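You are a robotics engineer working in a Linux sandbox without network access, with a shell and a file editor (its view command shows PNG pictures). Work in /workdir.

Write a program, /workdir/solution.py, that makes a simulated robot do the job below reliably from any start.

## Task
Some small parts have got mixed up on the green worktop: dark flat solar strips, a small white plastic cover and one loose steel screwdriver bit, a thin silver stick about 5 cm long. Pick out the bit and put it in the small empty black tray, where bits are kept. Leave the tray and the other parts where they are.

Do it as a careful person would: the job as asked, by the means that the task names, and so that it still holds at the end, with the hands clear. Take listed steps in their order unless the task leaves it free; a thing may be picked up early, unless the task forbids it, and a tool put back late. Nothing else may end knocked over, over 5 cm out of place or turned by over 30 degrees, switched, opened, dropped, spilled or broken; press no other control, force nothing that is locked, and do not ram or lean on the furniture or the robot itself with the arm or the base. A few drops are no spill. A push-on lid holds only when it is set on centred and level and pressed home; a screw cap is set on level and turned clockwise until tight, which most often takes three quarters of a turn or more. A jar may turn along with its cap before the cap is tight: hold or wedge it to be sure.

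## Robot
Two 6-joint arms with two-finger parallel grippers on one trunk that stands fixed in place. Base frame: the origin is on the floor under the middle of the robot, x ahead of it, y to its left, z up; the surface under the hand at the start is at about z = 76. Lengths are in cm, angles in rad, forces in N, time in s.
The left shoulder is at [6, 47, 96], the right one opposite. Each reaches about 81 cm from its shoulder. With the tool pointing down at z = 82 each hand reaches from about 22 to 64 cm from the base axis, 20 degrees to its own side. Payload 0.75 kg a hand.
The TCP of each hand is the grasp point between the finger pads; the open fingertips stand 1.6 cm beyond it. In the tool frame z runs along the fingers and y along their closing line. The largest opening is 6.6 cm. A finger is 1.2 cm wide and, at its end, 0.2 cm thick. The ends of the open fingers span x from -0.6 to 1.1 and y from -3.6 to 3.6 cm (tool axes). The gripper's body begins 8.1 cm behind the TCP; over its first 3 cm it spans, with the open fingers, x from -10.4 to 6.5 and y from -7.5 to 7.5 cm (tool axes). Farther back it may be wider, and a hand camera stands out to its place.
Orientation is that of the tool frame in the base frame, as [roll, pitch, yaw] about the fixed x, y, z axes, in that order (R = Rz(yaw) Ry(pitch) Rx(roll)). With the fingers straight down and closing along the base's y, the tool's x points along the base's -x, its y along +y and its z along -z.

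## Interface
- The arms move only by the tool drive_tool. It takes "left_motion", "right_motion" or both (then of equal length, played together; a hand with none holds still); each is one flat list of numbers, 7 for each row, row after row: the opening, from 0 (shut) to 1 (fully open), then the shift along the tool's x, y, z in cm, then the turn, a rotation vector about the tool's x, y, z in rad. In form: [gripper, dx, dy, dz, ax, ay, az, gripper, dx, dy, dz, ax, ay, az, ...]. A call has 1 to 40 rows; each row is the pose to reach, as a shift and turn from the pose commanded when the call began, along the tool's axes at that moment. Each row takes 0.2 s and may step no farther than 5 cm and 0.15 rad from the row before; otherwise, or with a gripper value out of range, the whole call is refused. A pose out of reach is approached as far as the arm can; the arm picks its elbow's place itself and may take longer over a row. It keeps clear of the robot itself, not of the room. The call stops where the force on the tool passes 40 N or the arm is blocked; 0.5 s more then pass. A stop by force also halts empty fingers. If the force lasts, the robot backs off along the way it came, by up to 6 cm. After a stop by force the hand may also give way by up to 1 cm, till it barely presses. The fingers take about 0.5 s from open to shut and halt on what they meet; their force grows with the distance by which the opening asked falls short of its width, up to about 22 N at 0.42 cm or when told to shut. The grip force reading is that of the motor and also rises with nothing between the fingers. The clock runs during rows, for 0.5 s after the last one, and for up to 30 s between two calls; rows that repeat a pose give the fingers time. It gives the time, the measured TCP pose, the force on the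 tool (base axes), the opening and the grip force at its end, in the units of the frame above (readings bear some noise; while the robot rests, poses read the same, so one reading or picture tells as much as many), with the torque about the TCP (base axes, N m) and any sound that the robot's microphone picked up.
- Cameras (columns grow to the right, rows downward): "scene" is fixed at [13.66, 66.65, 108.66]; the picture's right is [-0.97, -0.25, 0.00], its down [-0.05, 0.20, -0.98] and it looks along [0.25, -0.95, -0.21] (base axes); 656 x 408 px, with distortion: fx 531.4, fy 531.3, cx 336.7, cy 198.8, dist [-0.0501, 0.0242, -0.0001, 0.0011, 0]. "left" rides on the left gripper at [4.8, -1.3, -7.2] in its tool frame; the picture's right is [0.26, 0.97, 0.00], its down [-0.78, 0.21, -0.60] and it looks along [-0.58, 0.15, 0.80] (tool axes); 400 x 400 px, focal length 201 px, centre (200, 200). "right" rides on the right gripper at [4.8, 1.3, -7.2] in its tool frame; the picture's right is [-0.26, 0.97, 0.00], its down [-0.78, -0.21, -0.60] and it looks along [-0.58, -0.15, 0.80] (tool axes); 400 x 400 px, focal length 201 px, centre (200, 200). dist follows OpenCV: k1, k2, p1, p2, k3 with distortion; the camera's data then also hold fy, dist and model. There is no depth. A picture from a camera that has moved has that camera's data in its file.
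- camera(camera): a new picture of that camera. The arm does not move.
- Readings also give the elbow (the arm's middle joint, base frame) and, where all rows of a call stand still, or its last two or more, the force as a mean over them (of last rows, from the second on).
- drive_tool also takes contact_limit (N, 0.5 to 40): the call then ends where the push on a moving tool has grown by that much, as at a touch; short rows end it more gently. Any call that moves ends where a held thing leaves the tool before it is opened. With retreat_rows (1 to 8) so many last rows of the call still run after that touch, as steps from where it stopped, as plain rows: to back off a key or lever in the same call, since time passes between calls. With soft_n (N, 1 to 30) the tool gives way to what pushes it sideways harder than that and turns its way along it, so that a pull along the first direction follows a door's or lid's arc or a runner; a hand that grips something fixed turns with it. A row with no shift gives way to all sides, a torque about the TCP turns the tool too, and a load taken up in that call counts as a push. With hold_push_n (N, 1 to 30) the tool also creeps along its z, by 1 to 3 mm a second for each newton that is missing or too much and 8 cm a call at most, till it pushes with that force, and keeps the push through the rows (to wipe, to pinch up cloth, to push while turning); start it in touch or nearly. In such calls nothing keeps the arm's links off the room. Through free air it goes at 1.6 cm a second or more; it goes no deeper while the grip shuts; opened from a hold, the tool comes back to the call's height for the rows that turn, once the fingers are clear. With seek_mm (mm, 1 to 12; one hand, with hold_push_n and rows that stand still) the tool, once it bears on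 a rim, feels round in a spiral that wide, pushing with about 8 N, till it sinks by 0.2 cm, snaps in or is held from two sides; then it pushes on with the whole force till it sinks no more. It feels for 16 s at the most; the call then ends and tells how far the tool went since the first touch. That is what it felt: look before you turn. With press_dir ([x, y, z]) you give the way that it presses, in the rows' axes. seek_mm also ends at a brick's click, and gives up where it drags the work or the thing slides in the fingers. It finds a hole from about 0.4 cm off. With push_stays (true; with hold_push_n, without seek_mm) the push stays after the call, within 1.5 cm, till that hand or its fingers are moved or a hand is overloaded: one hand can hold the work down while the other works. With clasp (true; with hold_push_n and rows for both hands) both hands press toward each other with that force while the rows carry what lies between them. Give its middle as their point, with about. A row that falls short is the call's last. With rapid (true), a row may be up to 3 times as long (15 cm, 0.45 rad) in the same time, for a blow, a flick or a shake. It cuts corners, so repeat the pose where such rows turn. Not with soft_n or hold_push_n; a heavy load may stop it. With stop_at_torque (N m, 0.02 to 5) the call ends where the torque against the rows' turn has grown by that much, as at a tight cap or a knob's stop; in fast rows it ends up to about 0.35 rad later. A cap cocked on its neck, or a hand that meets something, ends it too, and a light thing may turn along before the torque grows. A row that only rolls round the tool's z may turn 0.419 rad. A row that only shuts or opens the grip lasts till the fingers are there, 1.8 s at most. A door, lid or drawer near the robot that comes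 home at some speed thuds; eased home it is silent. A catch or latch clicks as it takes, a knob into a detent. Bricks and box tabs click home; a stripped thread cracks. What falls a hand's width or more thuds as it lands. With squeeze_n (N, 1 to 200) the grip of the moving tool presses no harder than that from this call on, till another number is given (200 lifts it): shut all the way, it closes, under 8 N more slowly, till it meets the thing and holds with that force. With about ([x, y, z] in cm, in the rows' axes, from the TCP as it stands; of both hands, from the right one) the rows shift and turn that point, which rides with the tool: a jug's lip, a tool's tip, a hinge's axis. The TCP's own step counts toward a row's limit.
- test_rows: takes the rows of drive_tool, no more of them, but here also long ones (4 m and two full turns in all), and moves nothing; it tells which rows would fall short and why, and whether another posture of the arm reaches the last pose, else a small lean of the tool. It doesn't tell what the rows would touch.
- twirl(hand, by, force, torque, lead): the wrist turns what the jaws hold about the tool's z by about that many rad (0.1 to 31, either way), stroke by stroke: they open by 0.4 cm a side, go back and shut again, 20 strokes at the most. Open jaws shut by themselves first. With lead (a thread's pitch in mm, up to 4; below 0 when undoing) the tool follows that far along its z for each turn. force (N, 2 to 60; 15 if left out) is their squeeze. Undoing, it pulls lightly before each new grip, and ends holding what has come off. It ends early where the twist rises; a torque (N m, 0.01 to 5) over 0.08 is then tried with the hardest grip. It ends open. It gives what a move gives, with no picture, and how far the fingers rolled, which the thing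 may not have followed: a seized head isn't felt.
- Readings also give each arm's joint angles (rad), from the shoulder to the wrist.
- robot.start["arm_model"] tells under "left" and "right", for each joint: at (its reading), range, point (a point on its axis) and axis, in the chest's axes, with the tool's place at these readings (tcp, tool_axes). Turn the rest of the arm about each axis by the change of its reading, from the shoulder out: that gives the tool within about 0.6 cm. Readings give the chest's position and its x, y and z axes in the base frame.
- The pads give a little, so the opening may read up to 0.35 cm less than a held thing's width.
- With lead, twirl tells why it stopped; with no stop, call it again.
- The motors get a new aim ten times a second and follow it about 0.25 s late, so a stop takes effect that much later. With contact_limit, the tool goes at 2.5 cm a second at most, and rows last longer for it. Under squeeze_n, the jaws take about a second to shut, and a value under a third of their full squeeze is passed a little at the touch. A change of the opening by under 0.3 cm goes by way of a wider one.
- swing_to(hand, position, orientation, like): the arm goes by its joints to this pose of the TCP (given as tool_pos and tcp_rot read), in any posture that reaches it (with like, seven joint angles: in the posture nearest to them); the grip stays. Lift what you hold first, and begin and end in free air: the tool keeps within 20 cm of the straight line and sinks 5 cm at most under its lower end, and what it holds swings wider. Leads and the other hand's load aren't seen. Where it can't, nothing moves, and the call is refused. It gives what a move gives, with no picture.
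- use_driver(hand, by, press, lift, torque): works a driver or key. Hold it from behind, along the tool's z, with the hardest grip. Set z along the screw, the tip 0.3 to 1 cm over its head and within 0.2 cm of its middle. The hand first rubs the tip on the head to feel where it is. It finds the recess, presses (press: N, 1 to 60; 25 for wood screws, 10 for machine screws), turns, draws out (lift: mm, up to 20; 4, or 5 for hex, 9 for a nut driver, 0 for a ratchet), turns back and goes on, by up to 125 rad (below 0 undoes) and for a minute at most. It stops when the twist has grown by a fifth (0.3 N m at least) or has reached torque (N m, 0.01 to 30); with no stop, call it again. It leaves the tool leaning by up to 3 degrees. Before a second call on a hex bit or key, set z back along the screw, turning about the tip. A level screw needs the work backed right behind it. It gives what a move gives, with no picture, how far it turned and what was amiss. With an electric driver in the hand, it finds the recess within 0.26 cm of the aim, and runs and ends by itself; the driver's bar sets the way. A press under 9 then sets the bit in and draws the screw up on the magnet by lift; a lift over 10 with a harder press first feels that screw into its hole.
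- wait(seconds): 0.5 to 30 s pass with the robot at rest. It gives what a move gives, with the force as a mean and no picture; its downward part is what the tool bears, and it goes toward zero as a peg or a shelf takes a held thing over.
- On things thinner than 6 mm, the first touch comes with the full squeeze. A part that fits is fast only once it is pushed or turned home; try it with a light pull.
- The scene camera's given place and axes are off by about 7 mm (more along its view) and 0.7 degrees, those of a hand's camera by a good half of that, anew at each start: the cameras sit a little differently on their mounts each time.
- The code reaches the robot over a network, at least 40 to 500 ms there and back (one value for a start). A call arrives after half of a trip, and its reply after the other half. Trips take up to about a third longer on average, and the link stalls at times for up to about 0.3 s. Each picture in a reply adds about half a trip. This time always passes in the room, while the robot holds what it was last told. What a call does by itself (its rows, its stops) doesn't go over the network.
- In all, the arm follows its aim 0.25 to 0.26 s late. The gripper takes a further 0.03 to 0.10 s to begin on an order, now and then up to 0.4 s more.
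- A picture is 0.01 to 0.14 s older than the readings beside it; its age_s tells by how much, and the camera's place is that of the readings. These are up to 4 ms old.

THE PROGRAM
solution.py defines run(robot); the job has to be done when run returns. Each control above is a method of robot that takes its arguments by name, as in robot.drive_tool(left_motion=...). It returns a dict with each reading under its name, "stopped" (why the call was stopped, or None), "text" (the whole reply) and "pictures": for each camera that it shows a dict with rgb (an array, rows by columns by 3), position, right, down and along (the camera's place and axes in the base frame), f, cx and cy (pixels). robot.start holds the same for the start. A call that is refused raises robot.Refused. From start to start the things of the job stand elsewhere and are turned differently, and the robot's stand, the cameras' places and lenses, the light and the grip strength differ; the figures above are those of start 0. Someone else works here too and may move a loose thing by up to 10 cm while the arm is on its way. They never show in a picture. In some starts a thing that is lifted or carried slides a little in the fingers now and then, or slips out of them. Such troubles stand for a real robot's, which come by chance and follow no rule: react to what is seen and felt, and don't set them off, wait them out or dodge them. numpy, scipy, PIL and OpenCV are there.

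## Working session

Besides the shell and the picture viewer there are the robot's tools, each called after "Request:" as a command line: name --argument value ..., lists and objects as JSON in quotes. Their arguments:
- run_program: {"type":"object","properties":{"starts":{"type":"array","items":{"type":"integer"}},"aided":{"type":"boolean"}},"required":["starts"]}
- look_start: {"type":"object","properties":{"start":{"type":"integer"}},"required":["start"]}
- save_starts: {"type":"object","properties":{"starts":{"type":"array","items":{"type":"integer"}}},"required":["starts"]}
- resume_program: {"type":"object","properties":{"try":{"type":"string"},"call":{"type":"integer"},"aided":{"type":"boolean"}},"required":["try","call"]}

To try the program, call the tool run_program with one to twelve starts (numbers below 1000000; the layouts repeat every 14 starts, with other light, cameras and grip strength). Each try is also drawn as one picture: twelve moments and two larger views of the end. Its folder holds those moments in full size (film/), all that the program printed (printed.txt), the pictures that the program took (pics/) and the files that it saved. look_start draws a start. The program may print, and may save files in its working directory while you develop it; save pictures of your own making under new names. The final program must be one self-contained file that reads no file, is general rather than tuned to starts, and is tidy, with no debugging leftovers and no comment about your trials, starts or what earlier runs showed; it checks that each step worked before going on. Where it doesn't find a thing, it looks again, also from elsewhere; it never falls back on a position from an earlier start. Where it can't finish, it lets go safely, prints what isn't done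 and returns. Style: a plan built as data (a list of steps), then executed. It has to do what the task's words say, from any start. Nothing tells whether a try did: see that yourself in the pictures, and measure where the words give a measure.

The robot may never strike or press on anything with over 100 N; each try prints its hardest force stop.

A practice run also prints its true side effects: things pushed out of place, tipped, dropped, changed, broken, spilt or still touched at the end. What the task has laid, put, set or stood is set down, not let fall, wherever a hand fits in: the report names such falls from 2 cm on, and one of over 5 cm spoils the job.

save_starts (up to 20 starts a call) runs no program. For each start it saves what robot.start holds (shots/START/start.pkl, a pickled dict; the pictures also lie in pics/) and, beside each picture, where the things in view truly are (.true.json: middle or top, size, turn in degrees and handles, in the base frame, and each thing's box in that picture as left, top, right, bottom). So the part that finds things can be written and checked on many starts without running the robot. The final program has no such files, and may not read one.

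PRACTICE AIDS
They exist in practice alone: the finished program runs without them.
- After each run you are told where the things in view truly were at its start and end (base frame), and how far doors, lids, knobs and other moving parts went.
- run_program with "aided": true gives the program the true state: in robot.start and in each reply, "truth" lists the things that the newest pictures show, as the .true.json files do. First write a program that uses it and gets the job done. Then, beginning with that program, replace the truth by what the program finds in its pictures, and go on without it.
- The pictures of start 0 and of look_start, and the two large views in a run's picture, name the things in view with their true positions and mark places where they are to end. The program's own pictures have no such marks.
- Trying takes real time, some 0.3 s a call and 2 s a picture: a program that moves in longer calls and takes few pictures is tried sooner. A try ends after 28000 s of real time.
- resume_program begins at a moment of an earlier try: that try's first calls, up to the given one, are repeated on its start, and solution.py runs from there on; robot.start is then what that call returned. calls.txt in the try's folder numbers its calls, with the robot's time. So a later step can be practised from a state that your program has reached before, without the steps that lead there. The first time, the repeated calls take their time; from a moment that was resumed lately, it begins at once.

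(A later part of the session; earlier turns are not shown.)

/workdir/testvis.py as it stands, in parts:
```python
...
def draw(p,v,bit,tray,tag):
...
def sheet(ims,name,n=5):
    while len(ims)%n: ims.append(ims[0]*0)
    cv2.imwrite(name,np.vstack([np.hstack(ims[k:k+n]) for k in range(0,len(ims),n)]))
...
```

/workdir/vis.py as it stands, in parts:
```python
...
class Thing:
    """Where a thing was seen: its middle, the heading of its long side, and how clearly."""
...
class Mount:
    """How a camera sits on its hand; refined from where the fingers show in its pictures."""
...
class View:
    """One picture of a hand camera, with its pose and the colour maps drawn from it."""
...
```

View /workdir/runs/006_start12/film.png

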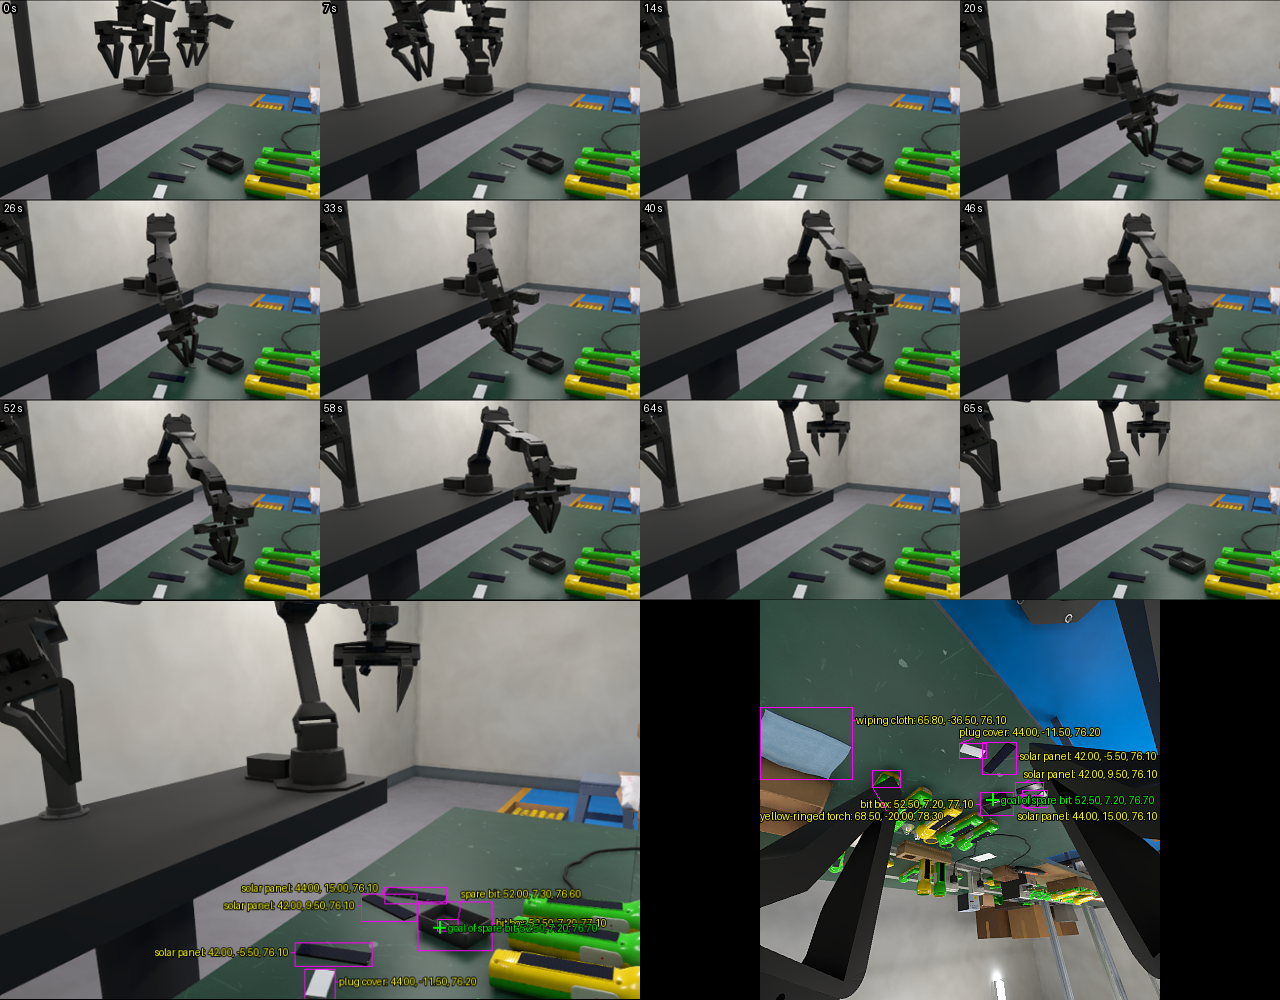

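```bash
cd /workdir && grep -v "measure_tray" runs/006_start4/dev.txt | cut -c1-200
```

```text
free the hands
survey
   move left # 1 t 3.8 [ 30.5   13.   100.17] err [-0.07  0.07 -0.27] att [-0.45  0.01  0.29] e [-0.    0.01 -0.01] sag [ 2. 29.  7. -1.  3. -0.] Fz 3.96 w 6.61 d 44.5
   move right # 2 t 7.6 [ 30.5  -13.   100.17] err [-0.11 -0.07 -0.33] att [ 0.45 -0.    0.29] e [ 0.   -0.   -0.01] sag [-0. 27. 11.  3.  2. -4.] Fz 2.88 w 6.61 d 44.5
      truth [('spare bit', [38.5, -3.0, 76.2], -90.0), ('bit box', [48.0, -1.2, 77.1], -175.0)]
      truth [('spare bit', [38.5, -3.0, 76.2], -90.0), ('bit box', [48.0, -1.2, 77.1], -175.0)]
      find_bit (array([39.78, -3.07]), -4, 's 0.98 L 5.3 z 0.0')
      find_tray (array([49.6 , -1.79]), 1, 's 0.94 L 7.5 z 0.2')
      find_bit (array([38.95, -4.44]), -2, 's 0.96 L 4.8 z 0.0')
      find_tray (array([48.84, -2.62]), 3, 's 0.84 L 7.5 z -0.9')
choose a hand
   move left # 5 t 15.1 [ 31.    29.   101.17] err [-0.09 -0.07  0.29] att [-1.    0.01  0.36] e [0.   0.01 0.01] sag [ 14.  18.   7. -15.  -0.  16.] Fz 2.73 w 6.61 d 35.5
hover
   move right # 6 t 18.8 [36.35 -2.83 85.17] err [ 0.01  0.29 -0.  ] att [-0.07  0.    0.49] e [-0.    0.   -0.01] sag [-0. 32.  1. 14.  3. -9.] Fz 0.86 w 6.61 d 50.3
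      truth [('spare bit', [38.5, -3.0, 76.2], -90.0), ('bit box', [48.0, -1.2, 77.1], -175.0)]
      find_bit (array([39.15, -4.03]), -3, 's 0.97 L 5.2 z 0.0')
      find_tray (array([49.06, -2.65]), 2, 's 0.93 L 7.5 z -0.3')
      free (2.6, 0.0)
aim at the bit
   move right # 8 t 22.6 [39.15 -4.03 79.47] err [-0.23 -0.28 -0.25] att [-0.05 -0.    0.45] e [-0.01 -0.    0.  ] sag [ 3. 28. 15.  6. -1.  6.] Fz 4.99 w 2.61 d 49.6
      truth [('spare bit', [38.5, -3.0, 76.2], -90.0), ('bit box', [48.0, -1.2, 77.1], -175.0)]
      find_bit (array([39.16, -3.89]), -3, 's 0.93 L 5.2 z 0.0')
straddle the bit
   move right # 10 t 24.9 [39.16 -3.89 77.07] err [0.21 0.26 0.12] att [-0.04  0.    0.45] e [ 0.  0. -0.] sag [-1. 33.  0. 15.  0. -8.] Fz 5.1 w 2.61 d 50.2
      truth [('spare bit', [38.5, -3.0, 76.2], -90.0), ('bit box', [48.0, -1.2, 77.1], -175.0)]
      find_bit (array([39.11, -3.81]), -3, 's 0.96 L 5.2 z 0.0')
touch the worktop
      row h 1.03 [39.5 -3.5] Fz 5.04 w 2.61
      row h 0.56 [39.44 -3.47] Fz 4.64 w 2.61
      row h 0.57 [39.53 -3.36] Fz 4.88 w 2.61
      row h 0.05 [39.42 -3.71] Fz 7.2 w 2.58
      row h 0.07 [39.48 -3.4 ] Fz 7.08 w 2.61
      row h 0.07 [39.49 -3.39] Fz 11.41 w 2.61
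      truth [('spare bit', [38.5, -3.0, 76.2], -90.0), ('bit box', [48.0, -1.2, 77.1], -175.0)]
      find_bit (array([39.23, -3.88]), -3, 's 0.92 L 5.3 z 0.0')
grip
  SETBACK stopped in row 1 (right hand): the force on the tool passed its limit at 40 N (the readings are from after the stop); the commanded pose is now the measured one
free the hands
   move right # 20 t 37.2 [39.57 -3.81 80.07] err [ 0.02 -0.05 -0.44] att [-0.04 -0.01  0.46] e None sag [-0. 38. -7.  2. 12. -2.] Fz -9.06 w 0.26 d 50.3
      row h 3.08 [39.03 -4.15] Fz -6.57 w 0.26
   move right # 21 t 38.6 [39.16 -3.89 79.47] err [-0.12 -0.26 -0.22] att [-0.04 -0.    0.45] e [ 0. -0. -0.] sag [-1. 35.  5.  4.  6. -6.] Fz -6.57 w 0.26 d 49.8
      row h 3.01 [39.   -4.11] Fz 3.24 w 0.26
      row h 2.70 [39.02 -4.22] Fz 3.32 w 0.26
      row h 2.98 [39.19 -3.76] Fz 4.0 w 0.26
      row h 2.43 [39.16 -4.1 ] Fz 4.89 w 0.26
      row h 2.05 [39.16 -4.16] Fz 5.1 w 0.26
      row h 1.83 [39.02 -4.1 ] Fz 5.37 w 0.26
      row h 1.92 [39.13 -3.76] Fz 4.24 w 0.26
      row h 1.32 [38.93 -3.99] Fz 4.87 w 0.26
      row h 1.44 [39.15 -3.63] Fz 4.33 w 0.26
      row h 0.80 [39.05 -4.16] Fz 4.82 w 0.26
      row h 0.57 [38.9 -4.1] Fz 4.35 w 0.26
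      row h 0.33 [39.12 -4.33] Fz 5.21 w 0.26
      row h 0.10 [38.94 -4.14] Fz 4.63 w 0.26
      row h 0.10 [39.23 -3.66] Fz 4.92 w 0.26
      row h 0.03 [39.38 -3.73] Fz 5.77 w 0.26
      row h 0.03 [39.4  -3.65] Fz 10.32 w 0.26
      row h 0.03 [39.39 -3.64] Fz 3.85 w 0.26
      row h 0.04 [39.38 -3.52] Fz 2.37 w 0.93
   move right # 40 t 66.9 [39.38 -3.52 85.17] err [0.06 0.21 0.34] att [-0.04  0.02  0.47] e None sag [ 1. 35. -2.  5.  9. -6.] Fz -7.07 w 0.93 d 50.7
survey
   move right # 41 t 70.6 [ 30.5  -13.   100.17] err [ 0.04 -0.23  0.14] att [ 0.45 -0.    0.31] e [-0.   -0.    0.01] sag [ 1. 25.  7. -6.  4.  1.] Fz 1.14 w 6.55 d 44.4
   move left # 42 t 73.9 [ 30.5   13.   100.17] err [ 0.3   0.02 -0.94] att [-0.45  0.    0.27] e [ 0.    0.   -0.03] sag [ 1. 46. -1.  0.  5.  4.] Fz -5.65 w 6.61 d 44.7
      truth [('spare bit', [38.3, -2.9, 76.2], -90.0), ('bit box', [48.0, -1.2, 77.1], -175.0)]
      truth [('spare bit', [38.3, -2.9, 76.2], -90.0), ('bit box', [48.0, -1.2, 77.1], -175.0)]
      find_bit (array([39.28, -2.81]), -4, 's 0.99 L 4.9 z 0.0')
      find_tray (array([49.43, -1.71]), 2, 's 0.93 L 7.5 z 0.2')
      find_bit (array([38.83, -4.28]), -3, 's 0.95 L 4.9 z 0.0')
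      find_tray (array([48.82, -2.62]), 3, 's 0.88 L 7.5 z -0.9')
choose a hand
   move left # 45 t 82.2 [ 31.    29.   101.17] err [-0.26 -0.07  0.1 ] att [-1.    0.02  0.35] e [-0.    0.02  0.  ] sag [ 20.  33.   7. -19.  -3.  25.] Fz 3.08 w 6.61 d 35.3
hover
   move right # 46 t 85.8 [35.85 -2.57 85.17] err [-0.11  0.04 -0.08] att [-0.07  0.    0.49] e [ 0.    0.   -0.01] sag [-1. 22. 10.  3. -2. -6.] Fz 0.92 w 6.55 d 50.0
      truth [('spare bit', [38.3, -2.9, 76.2], -90.0), ('bit box', [48.0, -1.2, 77.1], -175.0)]
      find_bit (array([38.98, -3.93]), -3, 's 0.98 L 5.2 z 0.0')
      find_tray (array([49.03, -2.64]), 3, 's 0.92 L 7.5 z -0.2')
      free (2.6, 0.0)
aim at the bit
   move right # 48 t 89.6 [38.98 -3.93 79.47] err [0.21 0.1  0.08] att [-0.05 -0.    0.45] e [-0. -0.  0.] sag [-1. 29. -2.  2.  8. -7.] Fz 3.87 w 2.55 d 50.2
      truth [('spare bit', [38.3, -2.9, 76.2], -90.0), ('bit box', [48.0, -1.2, 77.1], -175.0)]
      find_bit (array([39.  , -3.72]), -3, 's 0.95 L 5.2 z 0.0')
straddle the bit
   move right # 50 t 91.8 [39.   -3.72 77.07] err [-0.33 -0.33 -0.27] att [-0.05 -0.01  0.44] e [-0.   -0.01 -0.01] sag [ 0. 26. 12.  2.  7. -4.] Fz 5.05 w 2.55 d 49.7
      truth [('spare bit', [38.3, -2.9, 76.2], -90.0), ('bit box', [48.0, -1.2, 77.1], -175.0)]
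      find_bit (array([39.  , -3.74]), -2, 's 0.96 L 5.3 z 0.0')
touch the worktop
      row h 0.35 [38.64 -4.05] Fz 5.37 w 2.55
      row h 0.43 [38.88 -3.5 ] Fz 4.16 w 2.55
      row h 0.21 [38.86 -3.56] Fz 4.65 w 2.55
      row h 0.06 [38.81 -3.61] Fz 8.95 w 2.55
      row h 0.06 [38.82 -3.57] Fz 11.26 w 2.58
      truth [('spare bit', [38.3, -2.9, 76.2], -90.0), ('bit box', [48.0, -1.2, 77.1], -175.0)]
      find_bit (array([39.03, -3.73]), -2, 's 0.95 L 5.3 z 0.0')
grip
      row h 0.03 [39.05 -3.71] Fz 10.46 w 0.23
lift
   move right # 59 t 104.1 [39.05 -3.71 80.07] err [ 0.12  0.24 -0.09] att [-0.04  0.    0.46] e None sag [  0.  37.  -5.   5.  14. -12.] Fz -8.8 w 0.23 d 50.3
      truth [('spare bit', [38.7, -2.7, 80.3], -99.0), ('bit box', [48.0, -1.2, 77.1], -175.0)]
      offset -1.7763568394002505e-15
carry
   move right # 61 t 107.1 [47.72 -2.69 80.07] err [0.19 0.1  0.31] att [0.27 0.01 0.48] e [-0.01  0.01  0.02] sag [ 0. 30. -1. -7.  1.  7.] Fz 3.77 w 0.23 d 53.4
      truth [('spare bit', [47.5, -2.0, 80.5], -36.0), ('bit box', [48.0, -1.2, 77.1], -175.0)]
      offset 0.1999999999999984
      find_tray (array([48.59, -1.94]), 3, 's 0.68 L 7.5 z -0.4')
aim at the tray
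   move right # 63 t 109.2 [48.38 -1.5  79.47] err [-0.06 -0.03  0.07] att [0.28 0.05 0.46] e [ 0. -0. -0.] sag [ 2. 28.  2. -8.  5.  7.] Fz 3.1 w 0.23 d 54.3
      truth [('spare bit', [48.0, -0.9, 79.7], 58.0), ('bit box', [48.0, -1.2, 77.1], -175.0)]
      offset 0.3199999999999985
enter the tray
   move right # 65 t 111.4 [48.18 -1.48 77.47] err [-0.23 -0.21 -0.34] att [0.28 0.05 0.45] e [ 0.   -0.   -0.01] sag [ 2. 27. 15. -5. -1.  4.] Fz 4.72 w 0.23 d 53.9
      truth [('spare bit', [47.6, -1.1, 77.3], 81.0), ('bit box', [48.0, -1.2, 77.1], -175.0)]
      offset 0.1999999999999984
set down
      row h 0.70 [47.92 -1.74] Fz 5.21 w 0.23
      row h 0.93 [48.25 -1.56] Fz 4.31 w 0.23
      row h 0.30 [48.18 -1.92] Fz 5.18 w 0.23
      row h 0.27 [48.16 -1.9 ] Fz 6.52 w 0.23
      row h 0.27 [48.25 -1.8 ] Fz 7.93 w 0.23
      row h 0.27 [48.28 -1.79] Fz 3.61 w 0.23
      row h 0.31 [48.31 -1.74] Fz -0.14 w 1.04
   move right # 74 t 124.9 [48.31 -1.74 80.07] err [ 0.13 -0.07 -0.49] att [0.28 0.04 0.45] e None sag [-1. 40.  0. -0.  7. -5.] Fz -8.62 w 1.04 d 54.3
check
   move right # 75 t 127.4 [48.44 -1.81 85.17] err [0.05 0.02 0.09] att [0.28 0.04 0.45] e None sag [-1. 43. -4. -0.  9. -5.] Fz -8.12 w 1.04 d 55.0
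   move right # 76 t 129.0 [45.67 -2.74 85.17] err [-0.26 -0.09 -0.15] att [0.28 0.04 0.45] e [-0.  0. -0.] sag [ 1. 36. 10. -4.  3.  4.] Fz -3.47 w 1.04 d 52.2
      truth [('spare bit', [48.0, -1.4, 76.6], -73.0), ('bit box', [48.1, -1.5, 77.1], -175.0)]
      find_tray (array([48.68, -2.31]), 3, 's 0.93 L 7.5 z -0.6')
      find_bit (array([48.6 , -2.16]), 15, 's 0.95 L 5.2 z -0.2')
withdraw
      row h 25.08 [31.11 29.01] Fz -7.27 w 6.61
   move left # 78 t 131.0 [ 31.    29.   101.17] err [0.11 0.01 0.08] att [-1.    0.    0.35] e [-0.  0.  0.] sag [ 15.  33.   5. -16.  -3.  19.] Fz -7.27 w 6.61 d 35.5
   move right # 79 t 135.4 [ 31.   -29.   101.17] err [-0.17 -0.02  0.91] att [ 1.   -0.02  0.37] e [ 0.   -0.02  0.02] sag [  8.  10.   5. -11.   8.   9.] Fz 2.15 w 6.55 d 35.6
```

```bash
cd /workdir && sed -n '/^touch the w/,$p' runs/006_start0/dev.txt | cut -c1-200
```

```text
touch the worktop
      row h 0.72 [38.24  2.51] Fz 4.41 w 2.59
      row h 0.61 [38.32  2.38] Fz 3.7 w 2.59
      row h 0.01 [38.12  2.67] Fz 4.73 w 2.59
      row h -0.04 [38.11  2.68] Fz 6.63 w 2.63
      row h -0.04 [38.12  2.65] Fz 12.5 w 2.66
      truth [('spare bit', [38.5, 2.0, 76.2], -90.0), ('bit box', [46.3, 6.8, 77.1], 109.0)]
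      find_bit (array([38.8 ,  2.66]), 1, 's 0.98 L 5.1 z 0.0')
grip
      row h -0.07 [38.38  2.83] Fz 11.56 w 0.26
lift
   move left # 21 t 36.3 [38.38  2.83 80.07] err [ 0.    0.15 -0.53] att [0.03 0.01 0.15] e None sag [ 0. 43. 10. -0. -1.  7.] Fz -8.76 w 0.26 d 53.7
      truth [('spare bit', [38.8, 2.5, 79.9], -117.0), ('bit box', [46.3, 6.8, 77.1], 109.0)]
      offset 0.8399999999999992
carry
      row h 4.05 [38.46  2.88] Fz -8.37 w 0.26
   move left # 23 t 37.8 [38.38  2.99 80.07] err [ 0.07 -0.1   0.15] att [0.02 0.01 0.15] e None sag [ 0. 42.  4. -1.  2.  3.] Fz -8.37 w 0.26 d 53.8
   move left # 24 t 42.2 [46.19  9.06 80.07] err [ 0.12 -0.04  0.47] att [-0.91  0.    0.16] e [-0.    0.    0.01] sag [ 2. 30. 13. -4. -6.  5.] Fz 2.38 w 0.26 d 53.0
      truth [('spare bit', [46.6, 8.1, 81.0], -148.0), ('bit box', [46.3, 6.8, 77.1], 109.0)]
      offset 0.8399999999999992
      measure_tray (array([46.42,  7.3 ]), -70, 's 0.55 L 7.5 z -0.3')
      measure_tray (array([46.42,  7.3 ]), -70, 's 0.55 L 7.5 z -0.3')
      measure_tray (array([46.42,  7.3 ]), -70, 's 0.55 L 7.5 z -0.3')
      measure_tray (array([46.85,  8.31]), 20, 's 0.35 L 7.5 z -0.0')
      find_tray (array([46.42,  7.3 ]), -70, 's 0.55 L 7.5 z -0.3')
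      truth [('spare bit', [46.6, 8.1, 81.0], -148.0), ('bit box', [46.3, 6.8, 77.1], 109.0)]
      measure_tray (array([44.37,  4.29]), -74, 's 0.46 L 7.5 z -0.9')
      measure_tray (array([44.32,  4.16]), -68, 's 0.58 L 7.5 z -0.9')
      measure_tray (array([44.23,  4.05]), -48, 's 0.43 L 7.5 z -0.9')
      measure_tray (array([42.88,  3.04]), 21, 's 0.45 L 7.5 z -0.4')
      find_tray (array([44.32,  4.16]), -68, 's 0.58 L 7.5 z -0.9')
  SETBACK the tray has been moved
carry
   move left # 27 t 45.0 [43.78  5.23 80.07] err [0.   0.07 0.1 ] att [-0.91 -0.    0.15] e [-0. -0.  0.] sag [  1.  24.  20.  -3. -11.   2.] Fz 1.77 w 0.26 d 53.9
      truth [('spare bit', [44.0, 4.4, 80.6], -154.0), ('bit box', [46.3, 6.8, 77.1], 109.0)]
      offset 0.8399999999999992
      measure_tray (array([46.55,  7.52]), -70, 's 0.60 L 7.5 z -0.4')
      measure_tray (array([46.55,  7.52]), -70, 's 0.60 L 7.5 z -0.5')
      measure_tray (array([46.54,  7.52]), -70, 's 0.60 L 7.5 z -0.4')
      measure_tray (array([47.12,  8.5 ]), 20, 's 0.39 L 7.5 z -0.9')
      find_tray (array([46.55,  7.52]), -70, 's 0.60 L 7.5 z -0.5')
  SETBACK the tray has been moved
carry
   move left # 29 t 47.1 [46.03  8.59 80.07] err [-0.31  0.4  -0.89] att [-0.91 -0.01  0.12] e [-0.   -0.01 -0.03] sag [-1. 39. 22.  1. -1. -5.] Fz -5.86 w 0.26 d 53.3
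      truth [('spare bit', [46.0, 8.1, 79.6], -178.0), ('bit box', [46.3, 6.8, 77.1], 109.0)]
      offset 0.8399999999999992
      measure_tray (array([46.49,  7.3 ]), -70, 's 0.53 L 7.5 z -0.4')
      measure_tray (array([46.49,  7.3 ]), -70, 's 0.53 L 7.5 z -0.4')
      measure_tray (array([46.49,  7.3 ]), -70, 's 0.53 L 7.5 z -0.4')
      measure_tray (array([46.9 ,  8.33]), 20, 's 0.36 L 7.5 z -0.0')
      find_tray (array([46.49,  7.3 ]), -70, 's 0.53 L 7.5 z -0.4')
      truth [('spare bit', [46.0, 8.1, 79.6], -178.0), ('bit box', [46.3, 6.8, 77.1], 109.0)]
      measure_tray (array([44.13,  4.74]), -61, 's 0.50 L 7.5 z -0.9')
      measure_tray (array([44.14,  4.7 ]), -69, 's 0.48 L 7.5 z -0.9')
      measure_tray (array([44.13,  4.74]), -61, 's 0.48 L 7.5 z -0.9')
      measure_tray (array([43.2,  3.5]), 20, 's 0.44 L 7.5 z -0.7')
      find_tray (array([44.13,  4.74]), -61, 's 0.50 L 7.5 z -0.9')
aim at the tray
   move left # 32 t 49.5 [46.22  8.05 79.47] err [ 0.3  -0.38  0.85] att [-0.91  0.01  0.17] e [0.   0.01 0.02] sag [ 1. 28. 17. -2. -7. -1.] Fz 3.16 w 0.26 d 53.8
      truth [('spare bit', [46.8, 6.8, 80.8], -134.0), ('bit box', [46.3, 6.8, 77.1], 109.0)]
      offset 0.8399999999999992
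      measure_tray (array([46.46,  7.28]), -70, 's 0.66 L 7.5 z -0.4')
   move left # 34 t 51.4 [46.23  8.05 79.47] err [-0.27  0.17 -0.29] att [-0.91 -0.    0.14] e [ 0.   -0.   -0.01] sag [ 1. 29. 22. -4. -4.  0.] Fz 3.95 w 0.26 d 53.6
      truth [('spare bit', [46.2, 7.3, 79.6], -170.0), ('bit box', [46.3, 6.8, 77.1], 109.0)]
      offset 0.8399999999999992
      measure_tray (array([46.47,  7.31]), -69, 's 0.55 L 7.5 z -0.3')
enter the tray
   move left # 36 t 53.1 [46.19  8.06 77.47] err [-0.07  0.14 -0.23] att [-0.91 -0.    0.14] e [-0.   -0.   -0.01] sag [ 2. 34. 17. -5.  7. -0.] Fz 4.6 w 0.26 d 53.6
      truth [('spare bit', [46.4, 7.3, 77.6], -172.0), ('bit box', [46.3, 6.8, 77.1], 109.0)]
      offset 0.8399999999999992
      measure_tray (array([46.5 ,  7.25]), -70, 's 0.50 L 7.5 z -0.3')
set down
      row h 0.84 [46.12  8.19] Fz 4.63 w 0.26
      row h 0.60 [46.24  8.14] Fz 4.56 w 0.26
      row h 0.46 [46.17  8.11] Fz 4.67 w 0.26
      row h 0.28 [46.23  8.03] Fz 5.55 w 0.26
      row h 0.28 [46.45  7.84] Fz 6.31 w 0.26
      row h 0.24 [46.56  7.82] Fz 9.73 w 0.26
      row h 0.25 [46.6   7.74] Fz 5.67 w 0.26
      row h 0.26 [46.63  7.7 ] Fz 0.55 w 1.04
   move left # 46 t 67.4 [46.63  7.7  80.07] err [ 0.19 -0.14 -0.19] att [-0.9  -0.    0.18] e None sag [-0. 40. 17. -2. -5.  2.] Fz -8.44 w 1.04 d 53.9
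check
   move left # 47 t 69.7 [46.82  7.56 85.17] err [ 0.03 -0.1  -0.05] att [-0.9  -0.    0.18] e None sag [-0. 44.  7. -1. -2.  3.] Fz -8.6 w 1.04 d 54.7
      row h 8.85 [45.79  8.38] Fz -3.2 w 1.04
   move left # 48 t 71.0 [45.81  8.12 85.17] err [-0.02  0.26 -0.15] att [-0.9  -0.    0.16] e [ 0.    0.   -0.01] sag [-1. 46. 11. -4.  4.  4.] Fz -3.2 w 1.04 d 53.6
      truth [('spare bit', [47.0, 6.9, 76.6], -143.0), ('bit box', [46.8, 6.6, 77.1], 109.0)]
      measure_tray (array([46.93,  7.18]), -70, 's 0.78 L 7.5 z -0.6')
      measure_tray (array([46.92,  7.18]), -70, 's 0.78 L 7.5 z -0.6')
      measure_tray (array([46.92,  7.18]), -70, 's 0.78 L 7.5 z -0.6')
      measure_tray None
      find_tray (array([46.92,  7.18]), -70, 's 0.78 L 7.5 z -0.6')
      find_bit (array([47.23,  7.53]), -52, 's 0.88 L 5.1 z -0.2')
withdraw
   move left # 50 t 75.5 [ 31.    29.   101.17] err [-0.17 -0.11  0.75] att [-1.01  0.02  0.38] e [-0.01  0.02  0.03] sag [ 10.  20.  10. -11.  -2.   8.] Fz 2.25 w 6.59 d 35.4
      row h 24.55 [ 30.87 -28.91] Fz 2.55 w 6.59
   move right # 51 t 76.8 [ 31.   -29.   101.17] err [-0.13  0.09 -0.45] att [1.   0.   0.34] e [ 0.    0.   -0.01] sag [ 6. 20. 13. -4.  4.  3.] Fz 2.55 w 6.59 d 35.4
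```

```bash
cd /workdir && python - <<'E'
import pickle,numpy as np
for s in (4,0,12):
    L=pickle.load(open(f'runs/006_start{s}/log.pkl','rb'))
    for i,e in enumerate(L):
        if e['call']=='drive_tool' and e['step'] in('touch the worktop','grip','set down'):
            h='left' if 'left_motion' in e['kw'] else 'right';r=e['r']
            print(s,i+1,e['step'],r[h+'_ft_force'],r.get(h+'_mean force'),r[h+'_torque'],r[h+'_joint angles'],r[h+'_grip_width'],np.round(e['kw'][h+'_motion'][1:4],2))
E
cat > dsheet.py <<'E'
import pickle,sys,cv2,numpy as np
from testvis import *
import vis
ims=[]
sel=sys.argv[2].split(',') if len(sys.argv)>2 and sys.argv[2] else None
for run in sys.argv[1].split(','):
  L=pickle.load(open('runs/'+run+'/log.pkl','rb'))
  for i,e in enumerate(L):
    if e['call']=='camera' and (not sel or any(e['step'].startswith(s) or s==str(i+1) for s in sel)):
        h=e['side'];p=e['r']['pictures'][h];m=Mount(h);m.place=e['mount'];v=View(p,m,e['width'])
        d={n:Thing(**t) for n,t in e.get('det',[]) if t}
        ims.append(draw(p,v,d.get('find_bit'),d.get('find_tray') or d.get('measure_tray'),f"{run.split('t')[-1]} #{i+1} {e['step'][:16]}"))
sheet(ims[:25],'pics/sheet.png')
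E
python dsheet.py 006_start12,006_start0
```

```text
4 12 touch the worktop [1.4, 2.8, 4.5] [-0.25, 0.74, 5.04] [-0.31, 0.14, -0.21] [1.056, 0.771, 0.0, 1.386, -0.543, 0.834, 1.442] 2.61 [ 0.22 -0.13  0.3 ]
4 13 touch the worktop [-3.4, -7.7, 4.6] [-4.86, -9.73, 4.64] [-0.32, 0.15, -0.24] [1.058, 0.78, 0.0, 1.384, -0.55, 0.831, 1.445] 2.61 [0.31 0.36 0.03]
4 14 touch the worktop [-1.2, -2.2, 5.4] [-2.19, -1.92, 4.88] [-0.3, 0.14, -0.23] [1.056, 0.782, 0.0, 1.384, -0.552, 0.826, 1.445] 2.61 [-0.15 -0.16  0.26]
4 15 touch the worktop [1.8, 8.1, 8.4] [1.6, 5.58, 7.2] [-0.23, 0.15, -0.15] [1.056, 0.789, 0.0, 1.389, -0.553, 0.826, 1.45] 2.58 [ 0.62 -0.78  0.71]
4 16 touch the worktop [-2.2, -2.3, 6.7] [-6.68, -12.49, 7.08] [-0.27, 0.11, -0.15] [1.058, 0.792, 0.0, 1.382, -0.559, 0.824, 1.456] 2.61 [-0.15  0.88 -0.29]
4 17 touch the worktop [3.7, 11.9, 11.3] [3.74, 11.85, 11.41] [-0.49, 0.22, -0.26] [1.059, 0.789, 0.0, 1.393, -0.572, 0.81, 1.461] 2.61 [ 0.25 -0.75  0.6 ]
4 19 grip [0.5, -1.5, 0.2] [1.94, 7.33, 12.73] [0.34, 0.01, 0.12] [1.056, 0.787, 0.0, 1.396, -0.571, 0.82, 1.461] 0.67 [0. 0. 0.]
4 52 touch the worktop [2.5, 2.1, 4.9] [1.41, 2.5, 5.37] [-0.29, 0.17, -0.23] [1.066, 0.768, 0.0, 1.417, -0.552, 0.833, 1.459] 2.55 [ 0.11 -0.    0.23]
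4 53 touch the worktop [-6.9, -15.4, 4.2] [-7.08, -14.59, 4.16] [0.35, -0.02, 0.13] [1.068, 0.778, 0.0, 1.396, -0.555, 0.833, 1.466] 2.55 [-0.43  0.67 -0.2 ]
4 54 touch the worktop [-6.1, -12.5, 4.7] [-6.51, -13.34, 4.65] [0.1, 0.09, -0.04] [1.068, 0.782, 0.0, 1.396, -0.555, 0.833, 1.466] 2.55 [0.11 0.02 0.23]
4 55 touch the worktop [3.6, 9.6, 8.0] [3.15, 8.74, 8.95] [-0.4, 0.14, -0.29] [1.068, 0.782, 0.0, 1.405, -0.564, 0.822, 1.47] 2.55 [ 0.66 -0.66  0.57]
4 56 touch the worktop [-3.1, 3.8, 12.2] [-2.35, 2.88, 11.26] [-0.48, 0.26, -0.3] [1.068, 0.782, 0.0, 1.405, -0.564, 0.82, 1.473] 2.58 [-0.33 -0.02  0.29]
4 58 grip [-2.6, -1.5, 11.7] [-2.36, -0.94, 10.46] [-0.29, 0.19, -0.17] [1.065, 0.782, 0.0, 1.407, -0.569, 0.817, 1.477] 0.23 [0. 0. 0.]
4 67 set down [-0.6, -0.9, 5.1] [-1.46, -2.45, 5.21] [-0.28, 0.28, -0.16] [0.894, 0.897, 0.0, 1.143, -0.332, 0.731, 0.827] 0.23 [ 0.11 -0.01  0.22]
4 68 set down [-7.6, -7.8, 4.7] [-10.15, -11.88, 4.31] [-0.32, 0.22, -0.12] [0.89, 0.901, 0.0, 1.133, -0.33, 0.728, 0.826] 0.23 [-0.79  0.07 -0.13]
4 69 set down [0.5, 2.6, 5.3] [0.98, 2.66, 5.18] [-0.36, 0.07, -0.11] [0.888, 0.906, 0.0, 1.145, -0.332, 0.719, 0.827] 0.23 [ 0.82 -0.54  0.67]
4 70 set down [-6.9, -11.6, 6.2] [-9.21, -13.18, 6.52] [0.14, 0.01, 0.04] [0.888, 0.906, 0.0, 1.145, -0.335, 0.719, 0.831] 0.23 [0.17 0.45 0.08]
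4 71 set down [-10.7, -13.9, 7.6] [-10.72, -13.29, 7.93] [-0.21, 0.26, -0.16] [0.89, 0.908, 0.0, 1.141, -0.34, 0.716, 0.838] 0.23 [-0.38 -0.25  0.15]
4 72 set down [-9.2, -9.1, 2.4] [-8.82, -9.74, 3.61] [0.16, 0.0, 0.03] [0.89, 0.909, 0.0, 1.14, -0.34, 0.716, 0.838] 0.23 [-0.49 -0.07 -0.45]
4 73 set down [-3.0, -3.3, -0.3] [-3.78, -4.79, -0.14] [0.19, -0.14, 0.08] [0.89, 0.909, 0.0, 1.14, -0.34, 0.716, 0.838] 1.04 [0. 0. 0.]
4 74 set down [0.2, 1.0, -9.0] [0.0, 0.43, -8.62] [0.27, -0.24, 0.11] [0.887, 0.86, 0.0, 1.117, -0.311, 0.791, 0.796] 1.04 [-1.9   0.59 -2.62]
0 14 touch the worktop [1.7, -1.6, 4.9] [2.85, -2.96, 4.41] [0.26, 0.3, 0.09] [0.981, 0.852, 0.0, 1.169, -0.143, 1.042, 1.075] 2.59 [0.87 0.86 2.43]
0 15 touch the worktop [-10.3, 16.1, 3.8] [-10.26, 15.49, 3.7] [-0.15, 0.03, 0.01] [0.983, 0.859, 0.0, 1.162, -0.143, 1.042, 1.075] 2.59 [-0.47 -0.38 -0.19]
0 16 touch the worktop [1.6, -2.5, 5.3] [2.31, -2.04, 4.73] [0.34, 0.17, 0.06] [0.983, 0.862, 0.0, 1.176, -0.145, 1.033, 1.079] 2.59 [0.66 0.49 0.79]
0 17 touch the worktop [-6.3, 8.9, 7.0] [-5.55, 8.32, 6.63] [0.01, 0.15, 0.05] [0.983, 0.864, 0.0, 1.176, -0.148, 1.033, 1.08] 2.63 [-0.24  0.02  0.13]
0 18 touch the worktop [-1.3, -1.7, 13.0] [-1.65, -0.62, 12.5] [0.49, 0.42, 0.18] [0.983, 0.864, 0.0, 1.176, -0.148, 1.031, 1.08] 2.66 [-0.02  0.24  0.42]
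0 20 grip [-5.7, 7.7, 10.8] [-5.17, 7.01, 11.56] [0.41, 0.17, 0.02] [0.977, 0.864, 0.0, 1.176, -0.147, 1.03, 1.073] 0.26 [0. 0. 0.]
0 38 set down [-10.8, 8.5, 4.5] [-10.9, 9.35, 4.63] [0.32, 0.17, -0.02] [0.763, 0.853, 0.0, 1.162, 0.024, 0.993, -0.159] 0.26 [0.04 0.   0.25]
0 39 set down [-6.0, 5.2, 4.0] [-6.3, 5.71, 4.56] [0.33, 0.22, -0.03] [0.763, 0.857, 0.0, 1.162, 0.024, 0.984, -0.159] 0.26 [0.06 0.01 0.28]
0 40 set down [-6.0, 6.7, 4.8] [-5.9, 6.31, 4.67] [0.31, 0.24, -0.08] [0.763, 0.86, 0.0, 1.162, 0.024, 0.983, -0.157] 0.26 [ 0.   -0.32  0.22]
0 41 set down [-1.1, -0.2, 5.6] [-1.61, 0.6, 5.55] [0.36, 0.21, -0.06] [0.763, 0.864, 0.0, 1.162, 0.024, 0.974, -0.159] 0.26 [0.09 0.35 0.26]
0 42 set down [-6.8, 4.8, 6.5] [-9.25, 7.84, 6.31] [0.33, 0.25, -0.03] [0.761, 0.866, 0.0, 1.161, 0.031, 0.962, -0.168] 0.26 [-0.35  0.06  0.02]
0 43 set down [0.2, -0.8, 10.0] [0.37, -0.5, 9.73] [0.11, 0.04, -0.03] [0.761, 0.866, 0.0, 1.162, 0.03, 0.955, -0.162] 0.26 [ 0.45 -0.15  0.54]
0 44 set down [-7.5, 6.5, 5.4] [-5.75, 5.02, 5.67] [0.1, 0.03, -0.03] [0.761, 0.866, 0.0, 1.162, 0.03, 0.951, -0.162] 0.26 [-0.67  0.08 -0.62]
0 45 set down [7.7, -7.3, 0.8] [5.59, -4.81, 0.55] [0.2, 0.36, 0.0] [0.761, 0.866, 0.0, 1.162, 0.03, 0.948, -0.162] 1.04 [0. 0. 0.]
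0 46 set down [1.6, -2.2, -8.8] [0.57, -1.39, -8.44] [-0.22, -0.22, 0.02] [0.759, 0.812, 0.0, 1.145, 0.031, 1.012, -0.157] 1.04 [-1.7   0.18 -3.07]
12 12 touch the worktop [3.3, -4.9, 5.6] [3.75, -5.5, 5.24] [0.32, 0.31, 0.17] [0.956, 0.897, 0.0, 1.122, -0.342, 0.939, 1.1] 2.6 [ 0.09 -0.    0.23]
12 13 touch the worktop [-11.7, 17.3, 5.4] [-10.38, 14.92, 4.77] [0.28, 0.26, 0.15] [0.956, 0.901, 0.0, 1.122, -0.349, 0.935, 1.107] 2.6 [-0.41 -0.42 -0.17]
12 14 touch the worktop [-0.1, -1.0, 7.4] [1.08, -1.85, 6.65] [0.24, 0.27, 0.13] [0.956, 0.902, 0.0, 1.124, -0.351, 0.93, 1.108] 2.58 [0.57 0.43 0.6 ]
12 15 touch the worktop [-15.9, 23.0, 7.7] [-15.35, 20.89, 7.45] [-0.19, -0.19, -0.12] [0.956, 0.908, 0.0, 1.114, -0.349, 0.932, 1.108] 2.64 [-0.36 -0.36 -0.13]
12 16 touch the worktop [-2.3, -0.1, 11.8] [0.89, -4.63, 12.95] [-0.06, 0.05, 0.0] [0.956, 0.906, 0.0, 1.121, -0.353, 0.925, 1.112] 2.66 [0.53 0.39 0.6 ]
12 18 grip [2.3, -3.8, 12.5] [2.27, -3.7, 12.06] [0.39, 0.37, 0.2] [0.955, 0.904, 0.0, 1.124, -0.358, 0.925, 1.112] 0.24 [0. 0. 0.]
12 28 set down [4.0, -3.8, 5.3] [3.37, -3.72, 5.49] [0.37, 0.3, 0.0] [0.721, 0.892, 0.0, 1.119, -0.042, 0.778, 0.113] 0.24 [0.48 0.05 0.43]
12 29 set down [-18.1, 16.5, 4.2] [-17.51, 16.22, 4.43] [0.01, 0.16, 0.04] [0.724, 0.901, 0.0, 1.107, -0.044, 0.78, 0.119] 0.24 [-0.77 -0.44 -0.24]
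12 30 set down [-7.5, 5.6, 3.7] [-4.18, 3.01, 4.32] [-0.23, -0.39, -0.09] [0.723, 0.906, 0.0, 1.114, -0.047, 0.775, 0.117] 0.24 [0.96 0.36 0.68]
12 31 set down [-12.1, 10.2, 6.0] [-11.1, 9.13, 6.74] [-0.07, -0.14, -0.04] [0.723, 0.906, 0.0, 1.112, -0.047, 0.775, 0.117] 0.24 [ 0.1  -0.09  0.25]
12 32 set down [-17.3, 15.3, 4.7] [-16.17, 14.62, 6.0] [0.24, 0.32, 0.04] [0.723, 0.908, 0.0, 1.108, -0.047, 0.77, 0.117] 0.24 [-0.81 -0.12 -0.24]
12 33 set down [-17.9, 14.6, 7.3] [-17.56, 15.15, 7.36] [0.33, 0.34, 0.04] [0.723, 0.911, 0.0, 1.103, -0.047, 0.77, 0.117] 0.24 [0.05 0.06 0.2 ]
12 34 set down [7.8, -8.0, 10.1] [5.91, -6.14, 9.45] [0.29, 0.38, 0.02] [0.723, 0.913, 0.0, 1.105, -0.047, 0.761, 0.117] 0.24 [ 0.99 -0.09  0.64]
12 35 set down [-11.4, 8.8, 6.5] [-9.73, 8.66, 6.24] [-0.33, -0.34, -0.01] [0.723, 0.913, 0.0, 1.103, -0.047, 0.761, 0.117] 0.24 [-0.54 -0.07 -0.49]
12 36 set down [-10.0, 8.8, 6.1] [-10.51, 9.56, 5.62] [-0.33, -0.31, -0.04] [0.723, 0.913, 0.0, 1.101, -0.047, 0.766, 0.117] 1.03 [0. 0. 0.]
12 37 set down [-2.0, 2.3, -8.7] [-2.12, 2.56, -9.3] [-0.23, -0.38, -0.05] [0.726, 0.871, 0.0, 1.08, -0.047, 0.843, 0.113] 1.04 [-2.29 -0.15 -3.13]
```

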